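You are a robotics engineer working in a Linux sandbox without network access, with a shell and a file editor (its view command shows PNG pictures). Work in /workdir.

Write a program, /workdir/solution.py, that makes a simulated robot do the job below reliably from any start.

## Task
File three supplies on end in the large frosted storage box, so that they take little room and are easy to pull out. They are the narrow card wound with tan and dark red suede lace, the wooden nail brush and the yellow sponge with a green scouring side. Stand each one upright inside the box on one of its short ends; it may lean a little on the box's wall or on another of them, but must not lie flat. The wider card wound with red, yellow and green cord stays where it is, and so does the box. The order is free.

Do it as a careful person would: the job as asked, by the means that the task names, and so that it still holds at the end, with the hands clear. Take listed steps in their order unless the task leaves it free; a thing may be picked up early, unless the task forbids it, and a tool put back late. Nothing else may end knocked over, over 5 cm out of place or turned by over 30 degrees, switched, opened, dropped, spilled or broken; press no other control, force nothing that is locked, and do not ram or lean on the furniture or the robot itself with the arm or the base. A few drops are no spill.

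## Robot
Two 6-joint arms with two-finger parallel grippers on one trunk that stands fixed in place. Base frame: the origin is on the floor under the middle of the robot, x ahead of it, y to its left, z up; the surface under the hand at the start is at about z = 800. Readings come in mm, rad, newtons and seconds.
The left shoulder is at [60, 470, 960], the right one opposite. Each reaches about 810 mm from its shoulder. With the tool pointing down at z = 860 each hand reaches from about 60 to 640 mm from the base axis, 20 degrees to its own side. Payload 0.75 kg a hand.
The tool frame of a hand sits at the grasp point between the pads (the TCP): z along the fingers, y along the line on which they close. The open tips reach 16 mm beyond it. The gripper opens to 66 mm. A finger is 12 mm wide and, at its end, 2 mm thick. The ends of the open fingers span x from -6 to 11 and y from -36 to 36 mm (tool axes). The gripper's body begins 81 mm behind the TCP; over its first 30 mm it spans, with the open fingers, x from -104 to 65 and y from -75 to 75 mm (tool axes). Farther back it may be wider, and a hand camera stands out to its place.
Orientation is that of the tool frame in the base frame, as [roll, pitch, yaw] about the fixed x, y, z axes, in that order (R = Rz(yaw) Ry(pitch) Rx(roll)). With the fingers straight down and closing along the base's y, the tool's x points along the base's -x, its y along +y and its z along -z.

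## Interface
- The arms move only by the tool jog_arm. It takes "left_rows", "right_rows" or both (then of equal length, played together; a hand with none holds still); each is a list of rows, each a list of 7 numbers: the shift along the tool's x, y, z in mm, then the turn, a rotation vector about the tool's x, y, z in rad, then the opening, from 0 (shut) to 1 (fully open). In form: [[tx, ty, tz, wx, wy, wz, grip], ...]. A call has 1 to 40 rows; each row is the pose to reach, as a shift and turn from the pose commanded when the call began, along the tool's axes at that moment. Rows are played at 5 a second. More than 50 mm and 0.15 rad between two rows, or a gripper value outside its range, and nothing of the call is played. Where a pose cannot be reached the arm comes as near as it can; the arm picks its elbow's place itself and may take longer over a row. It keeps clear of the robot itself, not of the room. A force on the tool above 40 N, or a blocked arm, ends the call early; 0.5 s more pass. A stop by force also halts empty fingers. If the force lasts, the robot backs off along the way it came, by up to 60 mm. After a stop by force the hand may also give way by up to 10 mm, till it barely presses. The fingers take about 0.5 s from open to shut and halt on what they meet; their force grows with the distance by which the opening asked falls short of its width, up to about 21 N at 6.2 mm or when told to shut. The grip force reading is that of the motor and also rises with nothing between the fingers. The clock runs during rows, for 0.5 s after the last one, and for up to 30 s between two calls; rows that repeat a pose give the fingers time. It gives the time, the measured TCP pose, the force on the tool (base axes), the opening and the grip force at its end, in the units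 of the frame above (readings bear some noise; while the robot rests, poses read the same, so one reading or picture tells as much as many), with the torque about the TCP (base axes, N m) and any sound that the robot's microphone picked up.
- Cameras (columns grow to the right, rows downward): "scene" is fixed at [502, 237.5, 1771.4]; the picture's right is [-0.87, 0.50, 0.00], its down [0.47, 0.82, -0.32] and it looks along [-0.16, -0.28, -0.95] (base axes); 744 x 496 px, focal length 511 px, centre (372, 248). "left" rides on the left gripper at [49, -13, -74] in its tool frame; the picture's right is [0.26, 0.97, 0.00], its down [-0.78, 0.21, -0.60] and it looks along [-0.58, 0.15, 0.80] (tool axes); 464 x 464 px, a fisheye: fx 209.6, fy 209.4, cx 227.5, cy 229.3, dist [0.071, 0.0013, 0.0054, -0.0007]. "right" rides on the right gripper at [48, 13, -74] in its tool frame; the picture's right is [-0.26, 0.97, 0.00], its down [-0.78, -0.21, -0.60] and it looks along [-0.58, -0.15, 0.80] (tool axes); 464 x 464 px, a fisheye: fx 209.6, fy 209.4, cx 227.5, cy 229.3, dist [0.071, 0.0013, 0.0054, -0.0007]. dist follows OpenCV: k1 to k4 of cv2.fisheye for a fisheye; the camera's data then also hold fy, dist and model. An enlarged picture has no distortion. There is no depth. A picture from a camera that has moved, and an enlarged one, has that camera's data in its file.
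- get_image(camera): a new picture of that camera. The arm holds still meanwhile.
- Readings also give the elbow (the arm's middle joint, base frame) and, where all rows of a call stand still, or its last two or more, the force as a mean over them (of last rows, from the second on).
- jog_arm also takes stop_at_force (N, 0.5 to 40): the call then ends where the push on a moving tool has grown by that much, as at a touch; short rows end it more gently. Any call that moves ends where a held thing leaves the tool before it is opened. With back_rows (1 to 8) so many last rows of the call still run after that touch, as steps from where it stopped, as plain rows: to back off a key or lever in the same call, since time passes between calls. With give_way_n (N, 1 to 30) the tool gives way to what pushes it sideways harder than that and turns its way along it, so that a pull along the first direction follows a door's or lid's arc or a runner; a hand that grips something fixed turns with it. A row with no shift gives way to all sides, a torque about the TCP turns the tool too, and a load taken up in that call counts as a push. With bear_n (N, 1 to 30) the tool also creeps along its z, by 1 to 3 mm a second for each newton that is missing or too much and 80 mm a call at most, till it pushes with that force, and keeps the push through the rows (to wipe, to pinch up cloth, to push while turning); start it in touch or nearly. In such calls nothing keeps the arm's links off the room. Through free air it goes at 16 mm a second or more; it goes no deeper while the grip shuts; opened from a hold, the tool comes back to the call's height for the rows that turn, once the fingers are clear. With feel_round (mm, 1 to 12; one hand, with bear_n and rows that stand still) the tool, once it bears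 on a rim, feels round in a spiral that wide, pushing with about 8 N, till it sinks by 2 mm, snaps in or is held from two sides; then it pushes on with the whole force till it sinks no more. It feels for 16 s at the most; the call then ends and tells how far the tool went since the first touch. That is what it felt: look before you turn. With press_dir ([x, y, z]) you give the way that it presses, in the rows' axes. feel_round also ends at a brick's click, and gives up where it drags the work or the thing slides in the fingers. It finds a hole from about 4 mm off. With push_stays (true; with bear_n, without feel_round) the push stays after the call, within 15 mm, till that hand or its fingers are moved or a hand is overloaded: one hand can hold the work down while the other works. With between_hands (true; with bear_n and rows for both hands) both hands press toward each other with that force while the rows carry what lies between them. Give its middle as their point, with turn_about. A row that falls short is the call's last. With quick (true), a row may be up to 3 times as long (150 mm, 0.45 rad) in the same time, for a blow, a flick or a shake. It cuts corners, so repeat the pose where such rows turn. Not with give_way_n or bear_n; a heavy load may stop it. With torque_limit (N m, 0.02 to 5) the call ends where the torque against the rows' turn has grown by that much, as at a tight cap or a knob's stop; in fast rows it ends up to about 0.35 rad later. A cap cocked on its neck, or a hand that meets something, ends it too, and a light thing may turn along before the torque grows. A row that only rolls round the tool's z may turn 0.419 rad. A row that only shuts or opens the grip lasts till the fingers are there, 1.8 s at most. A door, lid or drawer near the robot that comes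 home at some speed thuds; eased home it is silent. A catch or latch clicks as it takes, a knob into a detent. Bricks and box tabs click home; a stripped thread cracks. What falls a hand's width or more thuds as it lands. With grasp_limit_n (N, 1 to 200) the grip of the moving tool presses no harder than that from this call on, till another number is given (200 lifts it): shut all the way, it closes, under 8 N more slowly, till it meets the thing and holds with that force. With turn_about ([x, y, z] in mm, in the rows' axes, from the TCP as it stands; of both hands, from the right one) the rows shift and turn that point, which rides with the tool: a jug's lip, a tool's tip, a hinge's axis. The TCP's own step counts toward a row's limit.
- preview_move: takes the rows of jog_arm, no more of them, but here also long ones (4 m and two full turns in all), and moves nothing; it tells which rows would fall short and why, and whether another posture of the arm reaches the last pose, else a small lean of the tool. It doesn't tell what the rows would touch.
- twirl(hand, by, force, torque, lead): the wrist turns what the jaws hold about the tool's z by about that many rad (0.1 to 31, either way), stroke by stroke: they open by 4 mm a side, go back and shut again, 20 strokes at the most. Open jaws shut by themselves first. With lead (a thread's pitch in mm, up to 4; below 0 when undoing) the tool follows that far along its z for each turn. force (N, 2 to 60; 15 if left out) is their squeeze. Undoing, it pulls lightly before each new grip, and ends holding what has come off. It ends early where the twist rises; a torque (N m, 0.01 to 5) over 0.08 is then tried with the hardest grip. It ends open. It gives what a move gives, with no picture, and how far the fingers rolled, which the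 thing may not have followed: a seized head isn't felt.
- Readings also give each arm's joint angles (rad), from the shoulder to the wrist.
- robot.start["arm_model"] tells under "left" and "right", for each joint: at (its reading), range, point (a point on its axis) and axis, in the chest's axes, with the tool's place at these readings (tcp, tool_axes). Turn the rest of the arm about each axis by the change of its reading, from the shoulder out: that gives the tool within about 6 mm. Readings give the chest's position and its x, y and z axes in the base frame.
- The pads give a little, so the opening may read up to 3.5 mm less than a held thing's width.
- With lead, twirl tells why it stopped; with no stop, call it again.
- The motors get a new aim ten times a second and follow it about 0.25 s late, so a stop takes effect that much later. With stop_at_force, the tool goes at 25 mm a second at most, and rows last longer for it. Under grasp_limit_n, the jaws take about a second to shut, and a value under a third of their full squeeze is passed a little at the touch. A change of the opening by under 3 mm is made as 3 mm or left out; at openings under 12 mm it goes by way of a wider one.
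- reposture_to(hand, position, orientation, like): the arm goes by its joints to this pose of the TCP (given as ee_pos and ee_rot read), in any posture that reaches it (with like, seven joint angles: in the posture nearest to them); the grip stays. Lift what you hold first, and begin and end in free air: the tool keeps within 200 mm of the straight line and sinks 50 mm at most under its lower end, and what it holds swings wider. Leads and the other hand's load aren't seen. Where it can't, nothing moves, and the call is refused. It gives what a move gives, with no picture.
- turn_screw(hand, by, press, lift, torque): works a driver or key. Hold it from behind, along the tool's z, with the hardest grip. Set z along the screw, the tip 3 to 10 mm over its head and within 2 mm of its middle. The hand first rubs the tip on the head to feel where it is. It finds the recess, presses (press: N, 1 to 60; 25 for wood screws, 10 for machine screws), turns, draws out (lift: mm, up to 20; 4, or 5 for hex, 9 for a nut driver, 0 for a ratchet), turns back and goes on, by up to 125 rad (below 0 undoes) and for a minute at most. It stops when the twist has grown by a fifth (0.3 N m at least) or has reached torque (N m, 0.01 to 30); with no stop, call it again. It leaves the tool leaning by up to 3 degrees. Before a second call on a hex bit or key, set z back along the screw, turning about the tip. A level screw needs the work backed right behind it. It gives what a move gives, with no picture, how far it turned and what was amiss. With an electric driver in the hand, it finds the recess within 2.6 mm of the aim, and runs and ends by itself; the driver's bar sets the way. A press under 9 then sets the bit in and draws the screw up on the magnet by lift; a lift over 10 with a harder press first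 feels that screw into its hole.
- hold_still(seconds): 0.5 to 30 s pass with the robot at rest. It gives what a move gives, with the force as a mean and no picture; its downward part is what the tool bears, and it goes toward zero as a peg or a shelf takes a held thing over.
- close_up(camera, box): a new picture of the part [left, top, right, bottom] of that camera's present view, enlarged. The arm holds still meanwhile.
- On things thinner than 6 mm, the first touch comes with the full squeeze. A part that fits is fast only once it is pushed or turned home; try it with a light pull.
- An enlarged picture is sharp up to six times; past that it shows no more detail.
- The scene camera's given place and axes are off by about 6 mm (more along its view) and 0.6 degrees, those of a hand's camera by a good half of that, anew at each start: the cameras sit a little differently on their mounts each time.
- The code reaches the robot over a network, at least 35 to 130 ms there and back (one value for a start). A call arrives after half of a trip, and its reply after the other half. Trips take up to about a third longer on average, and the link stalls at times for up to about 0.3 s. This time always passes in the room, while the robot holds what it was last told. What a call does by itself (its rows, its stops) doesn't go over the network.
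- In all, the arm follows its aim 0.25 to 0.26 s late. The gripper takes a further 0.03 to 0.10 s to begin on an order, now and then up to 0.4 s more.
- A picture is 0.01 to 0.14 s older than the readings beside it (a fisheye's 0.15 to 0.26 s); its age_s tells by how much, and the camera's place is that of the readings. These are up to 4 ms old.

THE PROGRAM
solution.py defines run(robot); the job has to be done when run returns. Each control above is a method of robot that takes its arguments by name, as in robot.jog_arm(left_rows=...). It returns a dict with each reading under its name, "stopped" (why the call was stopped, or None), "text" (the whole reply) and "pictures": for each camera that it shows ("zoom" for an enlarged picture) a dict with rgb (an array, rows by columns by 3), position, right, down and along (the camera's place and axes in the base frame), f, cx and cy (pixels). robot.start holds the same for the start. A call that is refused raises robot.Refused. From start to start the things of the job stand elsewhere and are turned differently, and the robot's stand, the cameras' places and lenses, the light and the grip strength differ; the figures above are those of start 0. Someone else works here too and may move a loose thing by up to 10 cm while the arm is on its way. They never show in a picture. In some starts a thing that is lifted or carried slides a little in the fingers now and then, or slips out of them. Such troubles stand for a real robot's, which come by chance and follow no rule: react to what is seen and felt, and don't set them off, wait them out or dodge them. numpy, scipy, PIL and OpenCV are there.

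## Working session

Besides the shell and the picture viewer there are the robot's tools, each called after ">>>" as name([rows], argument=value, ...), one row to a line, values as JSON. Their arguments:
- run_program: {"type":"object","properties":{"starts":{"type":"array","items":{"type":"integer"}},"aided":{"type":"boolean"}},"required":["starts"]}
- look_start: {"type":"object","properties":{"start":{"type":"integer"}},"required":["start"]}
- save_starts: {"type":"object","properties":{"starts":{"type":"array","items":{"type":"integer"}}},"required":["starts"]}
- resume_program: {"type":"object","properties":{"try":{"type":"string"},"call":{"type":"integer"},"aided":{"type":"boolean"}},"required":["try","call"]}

Start 0 reads:
time: 0.0
left_ee_pos: [350.6, 227.9, 1078.4]
left_ee_rot: [3.136, -0.011, 3.14]
left_force: [0.6, 0.1, -0.9]
left_moment: [-0.02, -0.04, -0.02]
left_width: 65.9
left_gripper_force: 0.1
left_joint angles: [0.693, 0.073, 0.0, 1.419, 0.002, 1.66, 0.691]
left_elbow: [122.9, 418.0, 1255.1]
right_ee_pos: [339.3, -101.7, 1049.2]
right_ee_rot: [-3.131, -0.007, 3.136]
right_force: [-0.8, 0.1, -1.0]
right_moment: [0.04, -0.1, -0.01]
right_width: 65.9
right_gripper_force: 0.1
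right_joint angles: [0.922, 0.38, 0.0, 1.084, 0.0, 1.691, 0.927]
right_elbow: [161.0, -336.8, 1217.1]
chest position: [-0.2, 0.0, 960.0]
chest axes: [[1.0, -0.0002, 0.0], [0.0002, 1.0, 0.0], [0.0, 0.0, 1.0]]
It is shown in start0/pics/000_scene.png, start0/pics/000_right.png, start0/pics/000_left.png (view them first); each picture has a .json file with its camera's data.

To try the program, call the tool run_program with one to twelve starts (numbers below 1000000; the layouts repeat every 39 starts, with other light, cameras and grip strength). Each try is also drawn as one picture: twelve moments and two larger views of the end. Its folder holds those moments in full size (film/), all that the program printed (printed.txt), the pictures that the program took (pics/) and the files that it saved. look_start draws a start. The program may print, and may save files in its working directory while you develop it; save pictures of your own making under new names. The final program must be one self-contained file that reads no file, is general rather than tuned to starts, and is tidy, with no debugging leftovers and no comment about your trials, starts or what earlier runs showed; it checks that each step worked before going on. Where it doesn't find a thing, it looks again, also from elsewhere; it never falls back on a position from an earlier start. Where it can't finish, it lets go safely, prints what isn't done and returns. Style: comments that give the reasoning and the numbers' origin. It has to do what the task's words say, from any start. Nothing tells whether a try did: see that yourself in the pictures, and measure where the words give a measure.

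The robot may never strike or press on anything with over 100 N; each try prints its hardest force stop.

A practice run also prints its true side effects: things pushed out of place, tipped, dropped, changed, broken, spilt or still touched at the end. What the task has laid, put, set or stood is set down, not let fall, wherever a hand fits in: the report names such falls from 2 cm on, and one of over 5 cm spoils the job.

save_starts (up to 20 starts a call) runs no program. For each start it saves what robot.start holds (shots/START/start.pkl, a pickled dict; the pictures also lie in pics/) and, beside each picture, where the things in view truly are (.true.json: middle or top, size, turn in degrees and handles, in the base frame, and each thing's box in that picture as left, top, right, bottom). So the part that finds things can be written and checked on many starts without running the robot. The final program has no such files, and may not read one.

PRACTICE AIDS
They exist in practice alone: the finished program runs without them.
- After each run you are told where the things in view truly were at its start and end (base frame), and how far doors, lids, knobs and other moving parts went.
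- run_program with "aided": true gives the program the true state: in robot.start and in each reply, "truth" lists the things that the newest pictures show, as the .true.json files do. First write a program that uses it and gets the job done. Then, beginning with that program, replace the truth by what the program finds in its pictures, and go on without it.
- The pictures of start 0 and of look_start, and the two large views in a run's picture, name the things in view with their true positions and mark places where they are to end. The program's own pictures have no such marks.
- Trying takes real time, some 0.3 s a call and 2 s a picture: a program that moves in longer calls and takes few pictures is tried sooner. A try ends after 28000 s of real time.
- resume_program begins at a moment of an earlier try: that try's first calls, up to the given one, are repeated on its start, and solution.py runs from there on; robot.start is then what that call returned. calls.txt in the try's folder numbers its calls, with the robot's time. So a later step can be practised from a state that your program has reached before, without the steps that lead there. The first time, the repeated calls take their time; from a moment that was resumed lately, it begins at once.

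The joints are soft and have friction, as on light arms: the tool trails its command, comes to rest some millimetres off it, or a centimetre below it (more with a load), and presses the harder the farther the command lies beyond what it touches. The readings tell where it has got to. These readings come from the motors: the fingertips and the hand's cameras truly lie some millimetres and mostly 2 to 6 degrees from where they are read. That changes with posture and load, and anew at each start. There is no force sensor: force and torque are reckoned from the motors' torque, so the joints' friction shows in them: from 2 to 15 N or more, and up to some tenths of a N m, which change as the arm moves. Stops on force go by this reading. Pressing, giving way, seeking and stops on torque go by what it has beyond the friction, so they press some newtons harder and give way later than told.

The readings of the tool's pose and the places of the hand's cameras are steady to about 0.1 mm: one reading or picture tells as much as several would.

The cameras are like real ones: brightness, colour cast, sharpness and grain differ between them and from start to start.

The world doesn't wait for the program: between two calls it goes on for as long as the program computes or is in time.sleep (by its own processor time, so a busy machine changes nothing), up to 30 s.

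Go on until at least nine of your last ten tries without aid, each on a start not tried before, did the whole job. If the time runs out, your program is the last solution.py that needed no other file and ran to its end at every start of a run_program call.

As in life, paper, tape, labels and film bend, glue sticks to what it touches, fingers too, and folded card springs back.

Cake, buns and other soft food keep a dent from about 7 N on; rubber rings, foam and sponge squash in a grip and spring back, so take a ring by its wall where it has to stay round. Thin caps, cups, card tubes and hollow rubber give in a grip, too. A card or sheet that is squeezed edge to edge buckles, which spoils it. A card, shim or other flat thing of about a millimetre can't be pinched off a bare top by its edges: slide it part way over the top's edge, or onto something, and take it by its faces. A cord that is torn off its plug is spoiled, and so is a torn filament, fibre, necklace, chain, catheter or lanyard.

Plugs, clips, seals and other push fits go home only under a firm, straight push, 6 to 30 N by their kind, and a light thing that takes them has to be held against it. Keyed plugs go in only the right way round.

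```bash
cd /workdir; ls -laR . | head -50; cat start0/pics/*.json; nproc; free -g; python3 -c "import cv2, numpy, scipy; print(cv2.__version__, numpy.__version__, scipy.__version__)"; pip list 2>/dev/null
```

```text
.:
total 16
drwxr-xr-x  4 agent agent 4096 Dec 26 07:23 .
drwxr-xr-x 22 root  root  4096 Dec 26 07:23 ..
drwxr-xr-x  2 agent agent 4096 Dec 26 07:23 pics
drwxr-xr-x  3 agent agent 4096 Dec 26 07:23 start0

./pics:
total 8
drwxr-xr-x 2 agent agent 4096 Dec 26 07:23 .
drwxr-xr-x 4 agent agent 4096 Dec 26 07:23 ..

./start0:
total 12
drwxr-xr-x 3 agent agent 4096 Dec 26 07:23 .
drwxr-xr-x 4 agent agent 4096 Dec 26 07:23 ..
drwxr-xr-x 2 agent agent 4096 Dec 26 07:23 pics

./start0/pics:
total 1332
drwxr-xr-x 2 agent agent   4096 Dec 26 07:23 .
drwxr-xr-x 3 agent agent   4096 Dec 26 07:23 ..
-rw-r--r-- 1 agent agent    271 Jan  1  1970 000_left.json
-rw-r--r-- 1 agent agent 358190 Jan  1  1970 000_left.png
-rw-r--r-- 1 agent agent    273 Jan  1  1970 000_right.json
-rw-r--r-- 1 agent agent 325291 Jan  1  1970 000_right.png
-rw-r--r-- 1 agent agent    194 Jan  1  1970 000_scene.json
-rw-r--r-- 1 agent agent 652468 Jan  1  1970 000_scene.png
{"position": [302.8, 214.6, 1152.7], "right": [-0.2542, 0.9671, 0.0089], "down": [0.7821, 0.2001, 0.5901], "along": [0.5689, 0.1569, -0.8073], "f": 209.6, "cx": 227.5, "cy": 229.3, "fy": 209.4, "dist": [0.071, 0.0013, 0.0054, -0.0007], "model": "fisheye", "age_s": 0.196}{"position": [291.6, -88.0, 1123.4], "right": [0.2614, 0.9652, -0.0114], "down": [0.7792, -0.2041, 0.5926], "along": [0.5695, -0.1637, -0.8055], "f": 209.6, "cx": 227.5, "cy": 229.3, "fy": 209.4, "dist": [0.071, 0.0013, 0.0054, -0.0007], "model": "fisheye", "age_s": 0.166}{"position": [502.0, 237.5, 1771.4], "right": [-0.8669, 0.4984, 0.0], "down": [0.4715, 0.8201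, -0.3242], "along": [-0.1616, -0.281, -0.946], "f": 511.4, "cx": 372.0, "cy": 248.0, "age_s": 0.043}2
               total        used        free      shared  buff/cache   available
Mem:               3           0           3           0           0           3
Swap:              0           0           0
4.12.0 2.3.5 1.16.1
```

View /workdir/start0/pics/000_scene.png

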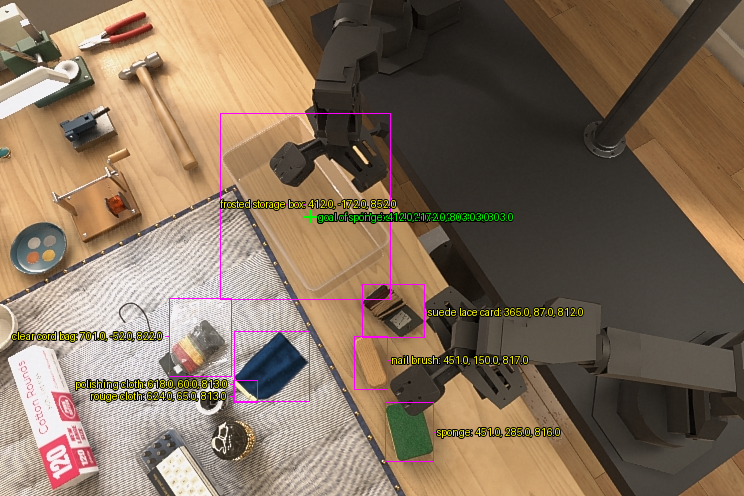

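View /workdir/start0/pics/000_right.png

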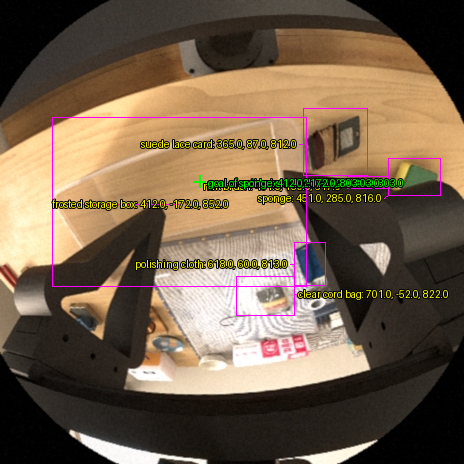

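View /workdir/start0/pics/000_left.png

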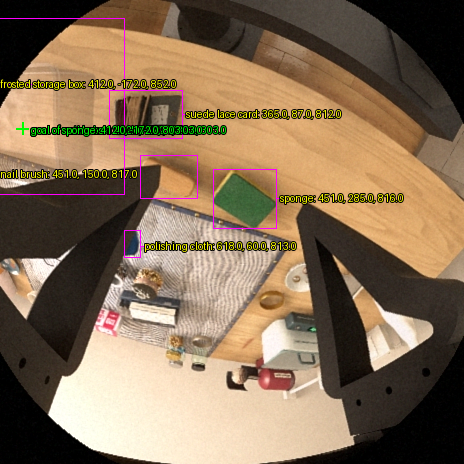

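>>> save_starts(starts=[0,1,2,3,4,5,6,7,8,9,10,11,12,13,14,15,16,17,18,19])

```text
shots/0: start.pkl, pics/000_scene.true.json, pics/000_right.true.json, pics/000_left.true.json
shots/1: start.pkl, pics/000_scene.true.json, pics/000_right.true.json, pics/000_left.true.json
shots/2: start.pkl, pics/000_scene.true.json, pics/000_right.true.json, pics/000_left.true.json
shots/3: start.pkl, pics/000_scene.true.json, pics/000_right.true.json, pics/000_left.true.json
shots/4: start.pkl, pics/000_scene.true.json, pics/000_right.true.json, pics/000_left.true.json
shots/5: start.pkl, pics/000_scene.true.json, pics/000_right.true.json, pics/000_left.true.json
shots/6: start.pkl, pics/000_scene.true.json, pics/000_right.true.json, pics/000_left.true.json
shots/7: start.pkl, pics/000_scene.true.json, pics/000_right.true.json, pics/000_left.true.json
shots/8: start.pkl, pics/000_scene.true.json, pics/000_right.true.json, pics/000_left.true.json
shots/9: start.pkl, pics/000_scene.true.json, pics/000_right.true.json, pics/000_left.true.json
shots/10: start.pkl, pics/000_scene.true.json, pics/000_right.true.json, pics/000_left.true.json
shots/11: start.pkl, pics/000_scene.true.json, pics/000_right.true.json, pics/000_left.true.json
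shots/12: start.pkl, pics/000_scene.true.json, pics/000_right.true.json, pics/000_left.true.json
shots/13: start.pkl, pics/000_scene.true.json, pics/000_right.true.json, pics/000_left.true.json
shots/14: start.pkl, pics/000_scene.true.json, pics/000_right.true.json, pics/000_left.true.json
shots/15: start.pkl, pics/000_scene.true.json, pics/000_right.true.json, pics/000_left.true.json
shots/16: start.pkl, pics/000_scene.true.json, pics/000_right.true.json, pics/000_left.true.json
shots/17: start.pkl, pics/000_scene.true.json, pics/000_right.true.json, pics/000_left.true.json
shots/18: start.pkl, pics/000_scene.true.json, pics/000_right.true.json, pics/000_left.true.json
shots/19: start.pkl, pics/000_scene.true.json, pics/000_right.true.json, pics/000_left.true.json
```

```bash
cd /workdir; ls shots/0 shots/0/pics; cat shots/0/pics/000_scene.true.json; echo; python3 -c "
import pickle
d=pickle.load(open('shots/0/start.pkl','rb'))
for k,v in d.items():
    if k=='pictures':
        for c,p in v.items(): print(c,{a:(b.shape if hasattr(b,'shape') and a=='rgb' else b) for a,b in p.items()})
    else: print(k,':',v)
"
```

```text
shots/0:
pics
start.pkl

shots/0/pics:
000_left.json
000_left.png
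000_left.true.json
000_right.json
000_right.png
000_right.true.json
000_scene.json
000_scene.png
000_scene.true.json
{"time_s": 0.0, "things": [{"name": "suede lace card", "centre": [365.0, 87.0, 812.0], "size": [65.0, 111.0, 24.0], "yaw": 13.0, "tilt": 0, "foot_top_z": [800.0, 824.0], "box": [362, 284, 424, 337]}, {"name": "frosted storage box", "top": [412.0, -172.0, 803.0], "size": [300.0, 144.0], "yaw": 95.0}, {"name": "nail brush", "centre": [451.0, 150.0, 817.0], "size": [95.0, 36.0, 34.0], "yaw": -100.0, "tilt": 0, "foot_top_z": [800.0, 834.0], "box": [354, 336, 387, 389]}, {"name": "sponge", "centre": [451.0, 285.0, 816.0], "corners": [[492.0, 320.0, 829.0], [435.0, 336.0, 803.0], [410.0, 250.0, 803.0], [468.0, 234.0, 817.0]], "top_z": 832.0, "box": [385, 402, 433, 461]}, {"name": "frosted storage box", "centre": [412.0, -172.0, 852.0], "size": [328.0, 173.0, 105.0], "yaw": 95.0, "tilt": 0, "foot_top_z": [800.0, 905.0], "box": [220, 113, 390, 299]}, {"name": "polishing cloth", "centre": [618.0, 60.0, 813.0], "corners": [[682.0, 46.0, 816.0], [662.0, 106.0, 815.0], [549.0, 93.0, 811.0], [571.0, 11.0, 811.0]], "top_z": 822.0, "own_corners": [[680.0, 45.0, 811.0], [662.0, 106.0, 815.0], [549.0, 93.0, 811.0], [571.0, 11.0, 811.0]], "lies_open": 0.46, "box": [234, 331, 309, 401]}, {"name": "rouge cloth", "centre": [624.0, 65.0, 813.0], "corners": [[689.0, 52.0, 813.0], [670.0, 106.0, 813.0], [561.0, 77.0, 814.0], [575.0, 22.0, 813.0]], "top_z": 814.0, "own_corners": [[689.0, 52.0, 813.0], [670.0, 106.0, 813.0], [561.0, 77.0, 814.0], [575.0, 22.0, 813.0]], "lies_open": 1.0, "box": [233, 380, 257, 402]}, {"name": "clear cord bag", "centre": [701.0, -52.0, 822.0], "corners": [[762.0, -20.0, 832.0], [677.0, 14.0, 814.0], [626.0, -91.0, 813.0], [723.0, -133.0, 820.0]], "top_z":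 856.0, "box": [169, 298, 231, 376]}]}
stopped : None
text : time: 0.0
left_ee_pos: [350.6, 227.9, 1078.4]
left_ee_rot: [3.136, -0.011, 3.14]
left_force: [0.6, 0.1, -0.9]
left_moment: [-0.02, -0.04, -0.02]
left_width: 65.9
left_gripper_force: 0.1
left_joint angles: [0.693, 0.073, 0.0, 1.419, 0.002, 1.66, 0.691]
left_elbow: [122.9, 418.0, 1255.1]
right_ee_pos: [339.3, -101.7, 1049.2]
right_ee_rot: [-3.131, -0.007, 3.136]
right_force: [-0.8, 0.1, -1.0]
right_moment: [0.04, -0.1, -0.01]
right_width: 65.9
right_gripper_force: 0.1
right_joint angles: [0.922, 0.38, 0.0, 1.084, 0.0, 1.691, 0.927]
right_elbow: [161.0, -336.8, 1217.1]
chest position: [-0.2, 0.0, 960.0]
chest axes: [[1.0, -0.0002, 0.0], [0.0002, 1.0, 0.0], [0.0, 0.0, 1.0]]
time : 0.0
left_ee_pos : [350.6, 227.9, 1078.4]
left_ee_rot : [3.136, -0.011, 3.14]
left_force : [0.6, 0.1, -0.9]
left_moment : [-0.02, -0.04, -0.02]
left_width : 65.9
left_gripper_force : 0.1
left_joint angles : [0.693, 0.073, 0.0, 1.419, 0.002, 1.66, 0.691]
left_elbow : [122.9, 418.0, 1255.1]
right_ee_pos : [339.3, -101.7, 1049.2]
right_ee_rot : [-3.131, -0.007, 3.136]
right_force : [-0.8, 0.1, -1.0]
right_moment : [0.04, -0.1, -0.01]
right_width : 65.9
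right_gripper_force : 0.1
right_joint angles : [0.922, 0.38, 0.0, 1.084, 0.0, 1.691, 0.927]
right_elbow : [161.0, -336.8, 1217.1]
chest position : [-0.2, 0.0, 960.0]
chest axes : [[1.0, -0.0002, 0.0], [0.0002, 1.0, 0.0], [0.0, 0.0, 1.0]]
scene {'position': array([ 502. ,  237.5, 1771.4]), 'right': array([-0.8669,  0.4984,  0.    ]), 'down': array([ 0.4715,  0.8201, -0.3242]), 'along': array([-0.1616, -0.281 , -0.946 ]), 'f': 511.4, 'cx': 372.0, 'cy': 248.0, 'age_s': 0.043, 'rgb': (496, 744, 3)}
right {'position': array([ 291.6,  -88. , 1123.4]), 'right': array([ 0.2614,  0.9652, -0.0114]), 'down': array([ 0.7792, -0.2041,  0.5926]), 'along': array([ 0.5695, -0.1637, -0.8055]), 'f': 209.6, 'cx': 227.5, 'cy': 229.3, 'fy': 209.4, 'dist': array([ 0.071 ,  0.0013,  0.0054, -0.0007]), 'model': 'fisheye', 'age_s': 0.166, 'rgb': (464, 464, 3)}
left {'position': array([ 302.8,  214.6, 1152.7]), 'right': array([-0.2542,  0.9671,  0.0089]), 'down': array([0.7821, 0.2001, 0.5901]), 'along': array([ 0.5689,  0.1569, -0.8073]), 'f': 209.6, 'cx': 227.5, 'cy': 229.3, 'fy': 209.4, 'dist': array([ 0.071 ,  0.0013,  0.0054, -0.0007]), 'model': 'fisheye', 'age_s': 0.196, 'rgb': (464, 464, 3)}
arm_model : {'left': {'at': [0.6929, 0.07365, 0.0, 1.41948, 0.00209, 1.66051, 0.6908], 'range': [[-3.05433, 3.05433], [-1.81514, 1.22173], [0.0, 0.0], [0.03491, 3.10669], [-3.05433, 3.05433], [-1.8326, 2.19911], [-3.05433, 3.05433]], 'point': [[60.0, 470.0, -48.0], [60.0, 470.0, 0.0], [60.0, 470.0, 0.0], [122.7, 418.0, 294.8], [276.1, 290.6, 310.3], [352.8, 226.9, 318.1], [351.7, 227.5, 213.4]], 'axis': [[0.0, 0.0, -1.0], [0.6388, 0.7694, 0.0], [0.0, 0.0, 0.0], [0.6388, 0.7694, 0.0], [-0.7671, 0.6369, -0.0776], [0.6389, 0.7693, -0.0022], [0.0106, -0.006, 0.9999]], 'slides': [False, False, False, False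, False, False, False], 'tcp': [350.8, 228.1, 118.4], 'tool_axes': [[-1.0, 0.0014, 0.0098], [0.0015, 1.0, 0.0059], [-0.0098, 0.006, -0.9999]]}, 'right': {'at': [0.92153, 0.37961, 0.0, 1.08333, 0.00052, 1.69175, 0.92607], 'range': [[-3.05433, 3.05433], [-1.81514, 1.22173], [0.0, 0.0], [0.03491, 3.10669], [-3.05433, 3.05433], [-1.8326, 2.19911], [-3.05433, 3.05433]], 'point': [[60.0, -470.0, -48.1], [60.0, -470.0, 0.0], [60.0, -470.0, 0.0], [160.7, -337.4, 256.6], [280.9, -179.0, 278.1], [341.0, -99.8, 288.8], [340.1, -100.9, 184.1]], 'axis': [[0.0, 0.0, 1.0], [-0.7966, 0.6046, 0.0], [0.0, 0.0, 0.0], [-0.7966, 0.6046, 0.0], [0.6011, 0.7919, 0.1075], [-0.7966, 0.6045, 0.0005], [-0.0084, -0.0102, -0.9999]], 'slides': [False, False, False, False, False, False, False], 'tcp': [339.4, -101.8, 89.1], 'tool_axes': [[-1.0, 0.0053, 0.0076], [0.0052, 0.9999, -0.0103], [-0.0076, -0.0102, -0.9999]]}}
```

>>> save_starts(starts=[20,21,22,23,24,25,26,27,28,29,30,31,32,33,34,35,36,37,38])

```text
shots/20: start.pkl, pics/000_scene.true.json, pics/000_right.true.json, pics/000_left.true.json
shots/21: start.pkl, pics/000_scene.true.json, pics/000_right.true.json, pics/000_left.true.json
shots/22: start.pkl, pics/000_scene.true.json, pics/000_right.true.json, pics/000_left.true.json
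shots/23: start.pkl, pics/000_scene.true.json, pics/000_right.true.json, pics/000_left.true.json
shots/24: start.pkl, pics/000_scene.true.json, pics/000_right.true.json, pics/000_left.true.json
shots/25: start.pkl, pics/000_scene.true.json, pics/000_right.true.json, pics/000_left.true.json
shots/26: start.pkl, pics/000_scene.true.json, pics/000_right.true.json, pics/000_left.true.json
shots/27: start.pkl, pics/000_scene.true.json, pics/000_right.true.json, pics/000_left.true.json
shots/28: start.pkl, pics/000_scene.true.json, pics/000_right.true.json, pics/000_left.true.json
shots/29: start.pkl, pics/000_scene.true.json, pics/000_right.true.json, pics/000_left.true.json
shots/30: start.pkl, pics/000_scene.true.json, pics/000_right.true.json, pics/000_left.true.json
shots/31: start.pkl, pics/000_scene.true.json, pics/000_right.true.json, pics/000_left.true.json
shots/32: start.pkl, pics/000_scene.true.json, pics/000_right.true.json, pics/000_left.true.json
shots/33: start.pkl, pics/000_scene.true.json, pics/000_right.true.json, pics/000_left.true.json
shots/34: start.pkl, pics/000_scene.true.json, pics/000_right.true.json, pics/000_left.true.json
shots/35: start.pkl, pics/000_scene.true.json, pics/000_right.true.json, pics/000_left.true.json
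shots/36: start.pkl, pics/000_scene.true.json, pics/000_right.true.json, pics/000_left.true.json
shots/37: start.pkl, pics/000_scene.true.json, pics/000_right.true.json, pics/000_left.true.json
shots/38: start.pkl, pics/000_scene.true.json, pics/000_right.true.json, pics/000_left.true.json
```

```bash
cd /workdir; mkdir -p dev; cat > dev/summ.py <<'E'
import pickle, json, glob, numpy as np
for s in sorted(int(p.split('/')[-1]) for p in glob.glob('shots/*')):
    d=pickle.load(open(f'shots/{s}/start.pkl','rb'))
    T={}
    for c in ['scene','left','right']:
        for t in json.load(open(f'shots/{s}/pics/000_{c}.true.json'))['things']:
            if 'top' in t: continue
            T.setdefault(t['name'],t)
    o=f"{s:2d} "
    for n in ['frosted storage box','suede lace card','nail brush','sponge']:
        t=T.get(n)
        if t is None: o+=f' {n} NONE'; continue
        if 'corners' in t:
            c=np.array(t['corners']); e1=c[1]-c[0]; e2=c[2]-c[1]
            e=e1 if np.linalg.norm(e1[:2])>np.linalg.norm(e2[:2]) else e2
            o+=f" | sp {[int(x) for x in t['centre']]} {np.linalg.norm(e1[:2]):.0f}x{np.linalg.norm(e2[:2]):.0f} top{t['top_z']:.0f} y{np.degrees(np.arctan2(e[1],e[0])):.0f}"
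        else: o+=f" | {n[:4]} {[int(x) for x in t['centre']]} {[int(x) for x in t['size']]} y{t['yaw']:.0f}"
    print(o)
    print('     ', [n for n in T if n not in ['frosted storage box','suede lace card','nail brush','sponge']], d['left_ee_pos'], d['right_ee_pos'], d['pictures']['scene']['position'], d['pictures']['scene']['f'])
E
python3 dev/summ.py
```

```text
 0  | fros [412, -172, 852] [328, 173, 105] y95 | sued [365, 87, 812] [65, 111, 24] y13 | nail [451, 150, 817] [95, 36, 34] y-100 | sp [451, 285, 816] 59x90 top832 y-106
      ['polishing cloth', 'rouge cloth', 'clear cord bag'] [350.6, 227.9, 1078.4] [339.3, -101.7, 1049.2] [ 502.   237.5 1771.4] 511.4
 1  | fros [349, -171, 852] [328, 173, 105] y71 | sued [298, 152, 812] [65, 111, 24] y-98 | nail [319, 228, 817] [95, 36, 34] y-7 | sp [383, 393, 816] 60x90 top832 y-135
      ['copper ring', 'polishing cloth', 'ring dish', 'gold ring', 'rouge cloth', 'silver ring', 'clear cord bag'] [328.0, 364.8, 1014.3] [288.6, 18.8, 987.0] [ 586.6  -95.8 1811.5] 523.2
 2  | fros [364, -183, 852] [328, 173, 105] y-84 | sued [368, 172, 812] [65, 111, 24] y102 | nail [411, 301, 817] [95, 36, 34] y14 | sp [381, 390, 816] 90x60 top832 y159
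      ['copper ring', 'polishing cloth', 'rouge cloth', 'ring dish', 'gold ring', 'silver ring', 'clear cord bag', 'leather cord card', 'silver display tray', 'brass bangle', 'silver chain spool'] [354.4, 453.0, 1041.5] [353.5, -4.3, 986.6] [ -55.    46.6 1795.7] 681.4
 3  | fros [368, -163, 852] [328, 173, 105] y80 | sued [436, 122, 812] [65, 111, 24] y-105 | nail [312, 267, 817] [95, 36, 34] y6 | sp [396, 354, 816] 60x89 top832 y179
      ['polishing cloth', 'rouge cloth', 'copper ring', 'ring dish', 'gold ring', 'clear cord bag', 'silver display tray', 'leather cord card', 'brass bangle', 'silver chain spool', 'spray bottle'] [414.4, 437.0, 1108.5] [353.5, -14.0, 986.2] [  -4.4  134.4 1811. ] 629.3
 4  | fros [319, -186, 852] [328, 173, 105] y-113 | sued [401, 58, 812] [65, 111, 24] y89 | nail [262, 263, 817] [95, 36, 34] y-112 | sp [408, 195, 816] 89x60 top832 y164
      ['coil winder crank', 'hammer', 'polishing cloth', 'copper wire reel', 'rouge cloth', 'punch guide', 'stamping jig', 'ring dish', 'gold chain spool', 'hole press lever', 'silver chain spool'] [338.8, 245.4, 1017.3] [396.0, -470.7, 1036.5] [ -93.1  -68.6 1774. ] 653.9
 5  | fros [394, -80, 852] [328, 173, 105] y110 | sued [409, 207, 812] [65, 111, 24] y60 | nail [317, 397, 817] [95, 36, 34] y92 | sp [448, 397, 816] 60x89 top832 y-100
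      ['copper ring', 'polishing cloth', 'ring dish', 'rouge cloth', 'gold ring', 'silver ring'] [329.3, 382.3, 1060.3] [289.3, 14.7, 986.7] [ 637.5 -136.8 2129.2] 681.4
 6  | fros [438, -237, 852] [328, 173, 105] y-99 | sued [417, 35, 812] [65, 111, 24] y-112 | nail [345, 253, 817] [95, 36, 34] y-52 | sp [476, 198, 816] 90x60 top832 y152
      ['polishing cloth', 'rouge cloth', 'clear cord bag'] [312.3, 167.3, 1114.7] [348.6, -59.2, 1014.3] [ 522.3 -154.4 1824.5] 444.0
 7  | fros [324, -99, 852] [328, 173, 105] y70 | sued [260, 165, 812] [65, 111, 24] y135 | nail [280, 280, 817] [95, 36, 34] y0 | sp [284, 369, 816] 89x59 top832 y167
      ['polishing cloth', 'rouge cloth', 'copper ring', 'ring dish', 'gold ring', 'clear cord bag', 'leather cord card', 'silver chain spool'] [305.5, 381.1, 1074.1] [289.4, 14.0, 986.2] [ 173.6  -67.3 1819.2] 488.6
 8  | fros [332, -171, 852] [328, 173, 105] y77 | sued [308, 86, 812] [65, 111, 24] y180 | nail [302, 233, 817] [95, 36, 34] y-168 | sp [352, 324, 816] 59x90 top832 y-94
      ['copper ring', 'ring dish', 'gold ring', 'silver ring', 'polishing cloth', 'rouge cloth'] [321.1, 308.8, 1020.0] [289.2, -19.4, 1057.9] [ 473.6  -93.3 1808.3] 550.8
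 9  | fros [384, -207, 852] [328, 173, 105] y-106 | sued [373, 118, 812] [65, 111, 24] y29 | nail [365, 475, 817] [95, 36, 34] y-81 | sp [520, 312, 816] 90x60 top832 y105
      ['polishing cloth', 'rouge cloth', 'copper ring', 'clear cord bag', 'ring dish', 'gold ring'] [328.1, 396.3, 1041.6] [352.0, -34.0, 986.5] [ 519.2  -46.4 1888.5] 470.1
10  | fros [336, -236, 852] [328, 173, 105] y-90 | sued [296, 62, 812] [65, 111, 24] y-139 | nail [302, 219, 817] [95, 36, 34] y-13 | sp [342, 327, 816] 90x60 top832 y135
      ['polishing cloth', 'rouge cloth', 'clear cord bag', 'leather cord card', 'silver chain spool', 'gold chain spool', 'copper ring'] [323.4, 265.8, 1095.9] [353.8, -6.6, 986.2] [ 118.9 -176.2 1844.5] 533.7
11  | fros [356, -161, 852] [328, 173, 105] y-76 | sued [342, 197, 812] [65, 111, 24] y29 | nail [301, 349, 817] [95, 36, 34] y82 | sp [411, 436, 816] 60x89 top832 y179
      ['hammer', 'coil winder crank', 'copper ring', 'ring dish', 'hole press ram', 'gold ring', 'punch guide', 'silver ring', 'stamping jig', 'hole press lever', 'copper wire reel'] [357.2, 430.6, 1059.3] [396.0, -471.1, 1036.2] [ 198.4   25.9 1906.4] 564.6
12  frosted storage box NONE | sued [455, 120, 812] [65, 111, 24] y-157 | nail [333, 300, 817] [95, 36, 34] y112 | sp [465, 417, 816] 89x59 top832 y132
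      ['hammer', 'pliers', 'hole press ram', 'copper ring', 'ring dish', 'gold ring', 'silver ring', 'punch guide', 'stamping jig', 'hole press lever', 'polishing cloth', 'rouge cloth'] [384.7, 395.5, 1052.5] [399.1, -596.1, 974.8] [ 510.2 -381.6 1899.2] 534.0
13  | fros [408, -116, 852] [328, 173, 105] y-91 | sued [392, 126, 812] [65, 111, 24] y102 | nail [367, 424, 817] [95, 36, 34] y-10 | sp [495, 316, 816] 89x59 top832 y167
      ['polishing cloth', 'rouge cloth', 'ring dish', 'clear cord bag'] [405.9, 391.9, 1078.1] [354.3, 4.2, 978.7] [ 156.8   42.  1810.5] 681.4
14  | fros [375, -288, 852] [328, 173, 105] y-83 | sued [341, 52, 812] [65, 111, 24] y45 | nail [411, 369, 817] [95, 36, 34] y-5 | sp [433, 193, 816] 89x60 top832 y155
      ['polishing cloth', 'rouge cloth', 'clear cord bag'] [323.5, 266.1, 1086.7] [341.7, -90.9, 987.4] [ 488.8  184.7 1847.7] 444.0
15  | fros [372, -68, 852] [328, 173, 105] y-82 | sued [341, 181, 812] [65, 111, 24] y48 | nail [360, 450, 817] [95, 36, 34] y-24 | sp [402, 340, 816] 59x90 top832 y-96
      ['polishing cloth', 'clear cord bag'] [298.5, 403.6, 1090.5] [288.5, 24.8, 986.9] [ 513.4  190.4 1808.8] 681.4
16  | fros [325, -274, 852] [328, 173, 105] y103 | sued [310, 19, 812] [65, 111, 24] y113 | nail [234, 214, 817] [95, 36, 34] y97 | sp [330, 169, 816] 89x60 top832 y112
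      ['polishing cloth', 'rouge cloth', 'gold chain spool', 'clear cord bag', 'silver chain spool', 'leather cord card', 'ring dish', 'brass bangle', 'punch case lid', 'letter punch', 'letter punch case'] [393.4, 214.6, 1021.8] [339.6, -99.9, 988.0] [ -13.5  -68.7 1830.9] 681.4
17  | fros [386, -182, 852] [328, 173, 105] y-80 | sued [313, 94, 812] [65, 111, 24] y33 | nail [421, 251, 817] [95, 36, 34] y24 | sp [387, 390, 816] 60x89 top832 y-131
      ['copper ring', 'ring dish', 'silver ring', 'polishing cloth', 'brass bangle', 'rouge cloth'] [398.2, 334.0, 1083.6] [288.6, -30.1, 1068.0] [ 107.7  -59.3 1858.7] 681.4
18  | fros [337, -266, 852] [328, 173, 105] y-105 | sued [331, 78, 812] [65, 111, 24] y79 | nail [446, 236, 817] [95, 36, 34] y144 | sp [372, 349, 816] 60x90 top832 y-98
      ['ring dish', 'polishing cloth', 'rouge cloth', 'brass bangle', 'clear cord bag', 'gold chain spool', 'leather cord card', 'silver display tray', 'silver chain spool'] [411.4, 316.4, 1017.1] [345.5, -78.3, 987.8] [ 325.1 -169.2 1870.4] 426.3
19  | fros [304, -133, 852] [328, 173, 105] y-73 | sued [280, 229, 812] [65, 111, 24] y26 | nail [281, 370, 817] [95, 36, 34] y-15 | sp [407, 372, 816] 60x90 top832 y-104
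      ['coil winder crank', 'hammer', 'copper wire reel', 'copper ring', 'punch guide', 'ring dish', 'silver ring', 'gold ring', 'stamping jig', 'hole press lever', 'silver display tray'] [304.0, 441.7, 1093.3] [396.1, -469.6, 1036.8] [ 204.2  123.8 1882.6] 645.8
20  | fros [450, -150, 852] [328, 173, 105] y-78 | sued [515, 121, 812] [65, 111, 24] y172 | nail [458, 244, 817] [95, 36, 34] y16 | sp [420, 383, 816] 90x59 top832 y96
      ['copper ring', 'gold ring', 'ring dish', 'silver ring', 'polishing cloth', 'rouge cloth', 'brass bangle', 'gold chain spool', 'clear cord bag', 'silver display tray'] [454.1, 354.8, 1039.3] [351.4, -40.5, 987.4] [ 271.4 -210.3 1811.9] 529.9
21  | fros [370, -164, 852] [328, 173, 105] y-109 | sued [301, 168, 812] [65, 111, 24] y77 | nail [271, 396, 817] [95, 36, 34] y96 | sp [462, 420, 816] 89x60 top832 y115
      ['copper ring', 'ring dish', 'gold ring', 'silver ring', 'polishing cloth', 'rouge cloth', 'silver display tray', 'brass bangle', 'spray bottle'] [343.7, 464.6, 1013.9] [287.7, 37.0, 989.4] [ 281.7  -34.  1886.7] 409.4
22  | fros [368, -167, 852] [328, 173, 105] y-100 | sued [324, 145, 812] [65, 111, 24] y160 | nail [295, 348, 817] [95, 36, 34] y108 | sp [428, 328, 816] 89x59 top832 y94
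      ['polishing cloth', 'rouge cloth', 'ring dish', 'clear cord bag'] [388.2, 389.4, 1117.1] [287.5, 36.3, 985.9] [ 395.8  165.4 1838.9] 679.0
23  | fros [361, -280, 852] [328, 173, 105] y88 | sued [454, 76, 812] [65, 111, 24] y7 | nail [259, 265, 817] [95, 36, 34] y-81 | sp [454, 353, 816] 59x90 top832 y-145
      ['polishing cloth', 'copper ring', 'rouge cloth', 'gold ring', 'ring dish', 'silver ring', 'clear cord bag', 'brass bangle', 'leather cord card', 'gold chain spool', 'silver chain spool'] [408.3, 322.0, 1067.1] [352.6, -35.1, 1017.3] [ 576.   -35.1 2206.3] 681.4
24  | fros [385, -267, 852] [328, 173, 105] y94 | sued [480, -25, 812] [65, 111, 24] y58 | nail [424, 358, 817] [95, 36, 34] y145 | sp [379, 219, 816] 60x89 top832 y-179
      ['polishing cloth', 'copper ring', 'gold chain spool', 'gold ring', 'ring dish'] [368.8, 196.9, 989.7] [286.9, -42.5, 1051.6] [ 604.6  -85.  1830.6] 651.8
25  | fros [362, -162, 852] [328, 173, 105] y-65 | sued [415, 141, 812] [65, 111, 24] y128 | nail [274, 278, 817] [95, 36, 34] y72 | sp [416, 429, 816] 90x60 top832 y151
      ['polishing cloth', 'rouge cloth', 'clear cord bag', 'leather cord card', 'silver chain spool'] [280.5, 357.0, 1085.1] [353.1, -19.9, 986.2] [ 249.1 -173.5 1867.4] 455.4
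26  | fros [322, -177, 852] [328, 173, 105] y-86 | sued [336, 87, 812] [65, 111, 24] y83 | nail [396, 209, 817] [95, 36, 34] y34 | sp [378, 362, 816] 90x60 top832 y141
      ['copper ring', 'ring dish', 'gold ring', 'silver ring', 'silver display tray', 'brass bangle', 'polishing cloth', 'rouge cloth', 'spray bottle'] [384.1, 409.4, 1016.3] [289.9, 4.6, 1053.2] [ 235.1  183.4 1831.3] 509.9
27  | fros [387, -170, 852] [328, 173, 105] y-97 | sued [391, 89, 812] [65, 111, 24] y-41 | nail [383, 244, 817] [95, 36, 34] y-140 | sp [355, 393, 816] 90x60 top832 y111
      ['polishing cloth', 'ring dish', 'rouge cloth', 'gold chain spool'] [371.1, 321.3, 1076.7] [288.6, -27.2, 1058.7] [ 741.8  279.2 2118.2] 681.4
28  | fros [353, -289, 852] [328, 173, 105] y-95 | sued [431, 48, 812] [65, 111, 24] y76 | nail [310, 201, 817] [95, 36, 34] y83 | sp [467, 332, 816] 60x90 top832 y-102
      ['polishing cloth', 'rouge cloth', 'copper ring', 'gold ring', 'ring dish', 'silver ring', 'gold chain spool'] [344.4, 237.0, 1018.7] [285.5, -51.0, 1060.3] [ 480.1 -130.1 1857.6] 477.7
29  | fros [338, -235, 852] [328, 173, 105] y72 | sued [451, 187, 812] [65, 111, 24] y-176 | nail [271, 215, 817] [95, 36, 34] y-73 | sp [338, 338, 816] 60x90 top832 y-151
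      ['polishing cloth', 'rouge cloth', 'ring dish', 'clear cord bag', 'silver ring', 'gold chain spool', 'leather cord card', 'silver chain spool', 'brass bangle'] [391.7, 314.1, 1019.4] [353.7, 1.7, 985.7] [ 266.3  -74.8 1876.9] 440.5
30  | fros [357, -259, 852] [328, 173, 105] y-64 | sued [309, 153, 812] [65, 111, 24] y-74 | nail [304, 418, 817] [95, 36, 34] y-77 | sp [407, 373, 816] 90x60 top832 y102
      ['polishing cloth', 'copper ring', 'rouge cloth', 'ring dish', 'gold ring', 'silver ring', 'clear cord bag', 'leather cord card', 'brass bangle', 'silver chain spool', 'silver display tray'] [376.1, 390.1, 1040.2] [353.3, -10.1, 986.3] [ 245.1  -85.4 1927.2] 491.2
31  | fros [336, -146, 852] [328, 173, 105] y96 | sued [295, 128, 812] [65, 111, 24] y-26 | nail [289, 381, 817] [95, 36, 34] y-138 | sp [433, 263, 816] 90x60 top832 y135
      ['polishing cloth', 'rouge cloth'] [298.5, 293.6, 1108.9] [289.8, 11.7, 1037.3] [ 601.3  214.  2135.9] 681.4
32  | fros [400, -158, 852] [328, 173, 105] y-85 | sued [415, 175, 812] [65, 111, 24] y-85 | nail [351, 375, 817] [95, 36, 34] y54 | sp [452, 441, 816] 90x60 top832 y90
      ['polishing cloth', 'rouge cloth', 'clear cord bag'] [278.4, 383.7, 1076.4] [287.4, 37.9, 987.0] [ 305.6 -114.1 1859.5] 434.9
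33  | fros [390, -275, 852] [328, 173, 105] y-102 | sued [286, 96, 812] [65, 111, 24] y116 | nail [342, 214, 817] [95, 36, 34] y2 | sp [425, 363, 816] 59x90 top832 y-145
      ['copper ring', 'ring dish', 'polishing cloth', 'brass bangle'] [373.4, 340.1, 1070.4] [282.0, -65.5, 1056.5] [ 6.4920e+02 -1.1000e+00  1.8408e+03] 681.4
34  | fros [360, -190, 852] [328, 173, 105] y-106 | sued [447, 87, 812] [65, 111, 24] y-146 | nail [305, 161, 817] [95, 36, 34] y137 | sp [407, 332, 816] 89x60 top832 y154
      ['copper ring', 'ring dish', 'silver ring', 'polishing cloth', 'rouge cloth', 'brass bangle'] [347.7, 300.3, 1037.0] [284.0, -59.6, 1050.6] [ 759.4  102.  2107.2] 681.4
35  | fros [389, -179, 852] [328, 173, 105] y94 | sued [324, 67, 812] [65, 111, 24] y-168 | nail [320, 411, 817] [95, 36, 34] y40 | sp [393, 263, 816] 60x90 top832 y180
      ['polishing cloth', 'copper ring', 'rouge cloth', 'ring dish', 'gold ring', 'silver ring', 'clear cord bag'] [325.6, 368.5, 1053.1] [289.1, 15.9, 986.9] [-127.1   99.8 2163.7] 681.4
36  | fros [300, -153, 852] [328, 173, 105] y-81 | sued [275, 249, 812] [65, 111, 24] y75 | nail [234, 440, 817] [95, 36, 34] y-107 | sp [389, 439, 816] 60x90 top832 y-171
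      ['polishing cloth', 'rouge cloth', 'clear cord bag', 'copper ring', 'leather cord card', 'gold ring', 'ring dish', 'silver ring', 'silver chain spool', 'brass bangle', 'gold chain spool'] [402.8, 444.1, 1110.7] [354.0, 4.7, 986.9] [-100.5  209.2 1798.9] 585.1
37  | fros [399, -153, 852] [328, 173, 105] y-97 | sued [453, 103, 812] [65, 111, 24] y56 | nail [335, 251, 817] [95, 36, 34] y-57 | sp [447, 395, 816] 89x60 top832 y164
      ['polishing cloth', 'rouge cloth', 'clear cord bag', 'leather cord card', 'silver chain spool'] [324.5, 264.6, 1100.3] [349.4, -54.4, 986.9] [ 753.    59.3 2127.2] 681.4
38  | fros [322, -254, 852] [328, 173, 105] y102 | sued [258, 218, 812] [65, 111, 24] y-76 | nail [232, 391, 817] [95, 36, 34] y-40 | sp [412, 275, 816] 60x90 top832 y-172
      ['copper ring', 'ring dish', 'gold ring', 'silver ring', 'polishing cloth', 'rouge cloth', 'brass bangle', 'clear cord bag', 'silver display tray', 'leather cord card', 'gold chain spool'] [392.5, 423.3, 1064.1] [289.6, 5.1, 987.1] [ -17.3 -190.3 1849.3] 681.4
```

```bash
cd /workdir; cat > dev/mont.py <<'E'
import pickle, sys, numpy as np, cv2
def load(s): return pickle.load(open(f'/workdir/shots/{s}/start.pkl','rb'))
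if __name__=='__main__':
  for k in range(0,39,6):
    ims=[]
    for s in range(k,min(k+6,39)):
        im=load(s)['pictures']['scene']['rgb'].copy()
        cv2.putText(im,str(s),(5,25),0,1,(255,0,255),2)
        ims.append(im)
    while len(ims)<6: ims.append(ims[0]*0)
    M=np.vstack([np.hstack(ims[i:i+2]) for i in (0,2,4)])
    cv2.imwrite(f'/workdir/dev/m{k}.png',M[...,::-1])
E
python3 dev/mont.py; ls dev
```

```text
m0.png
m12.png
m18.png
m24.png
m30.png
m36.png
m6.png
mont.py
summ.py
```

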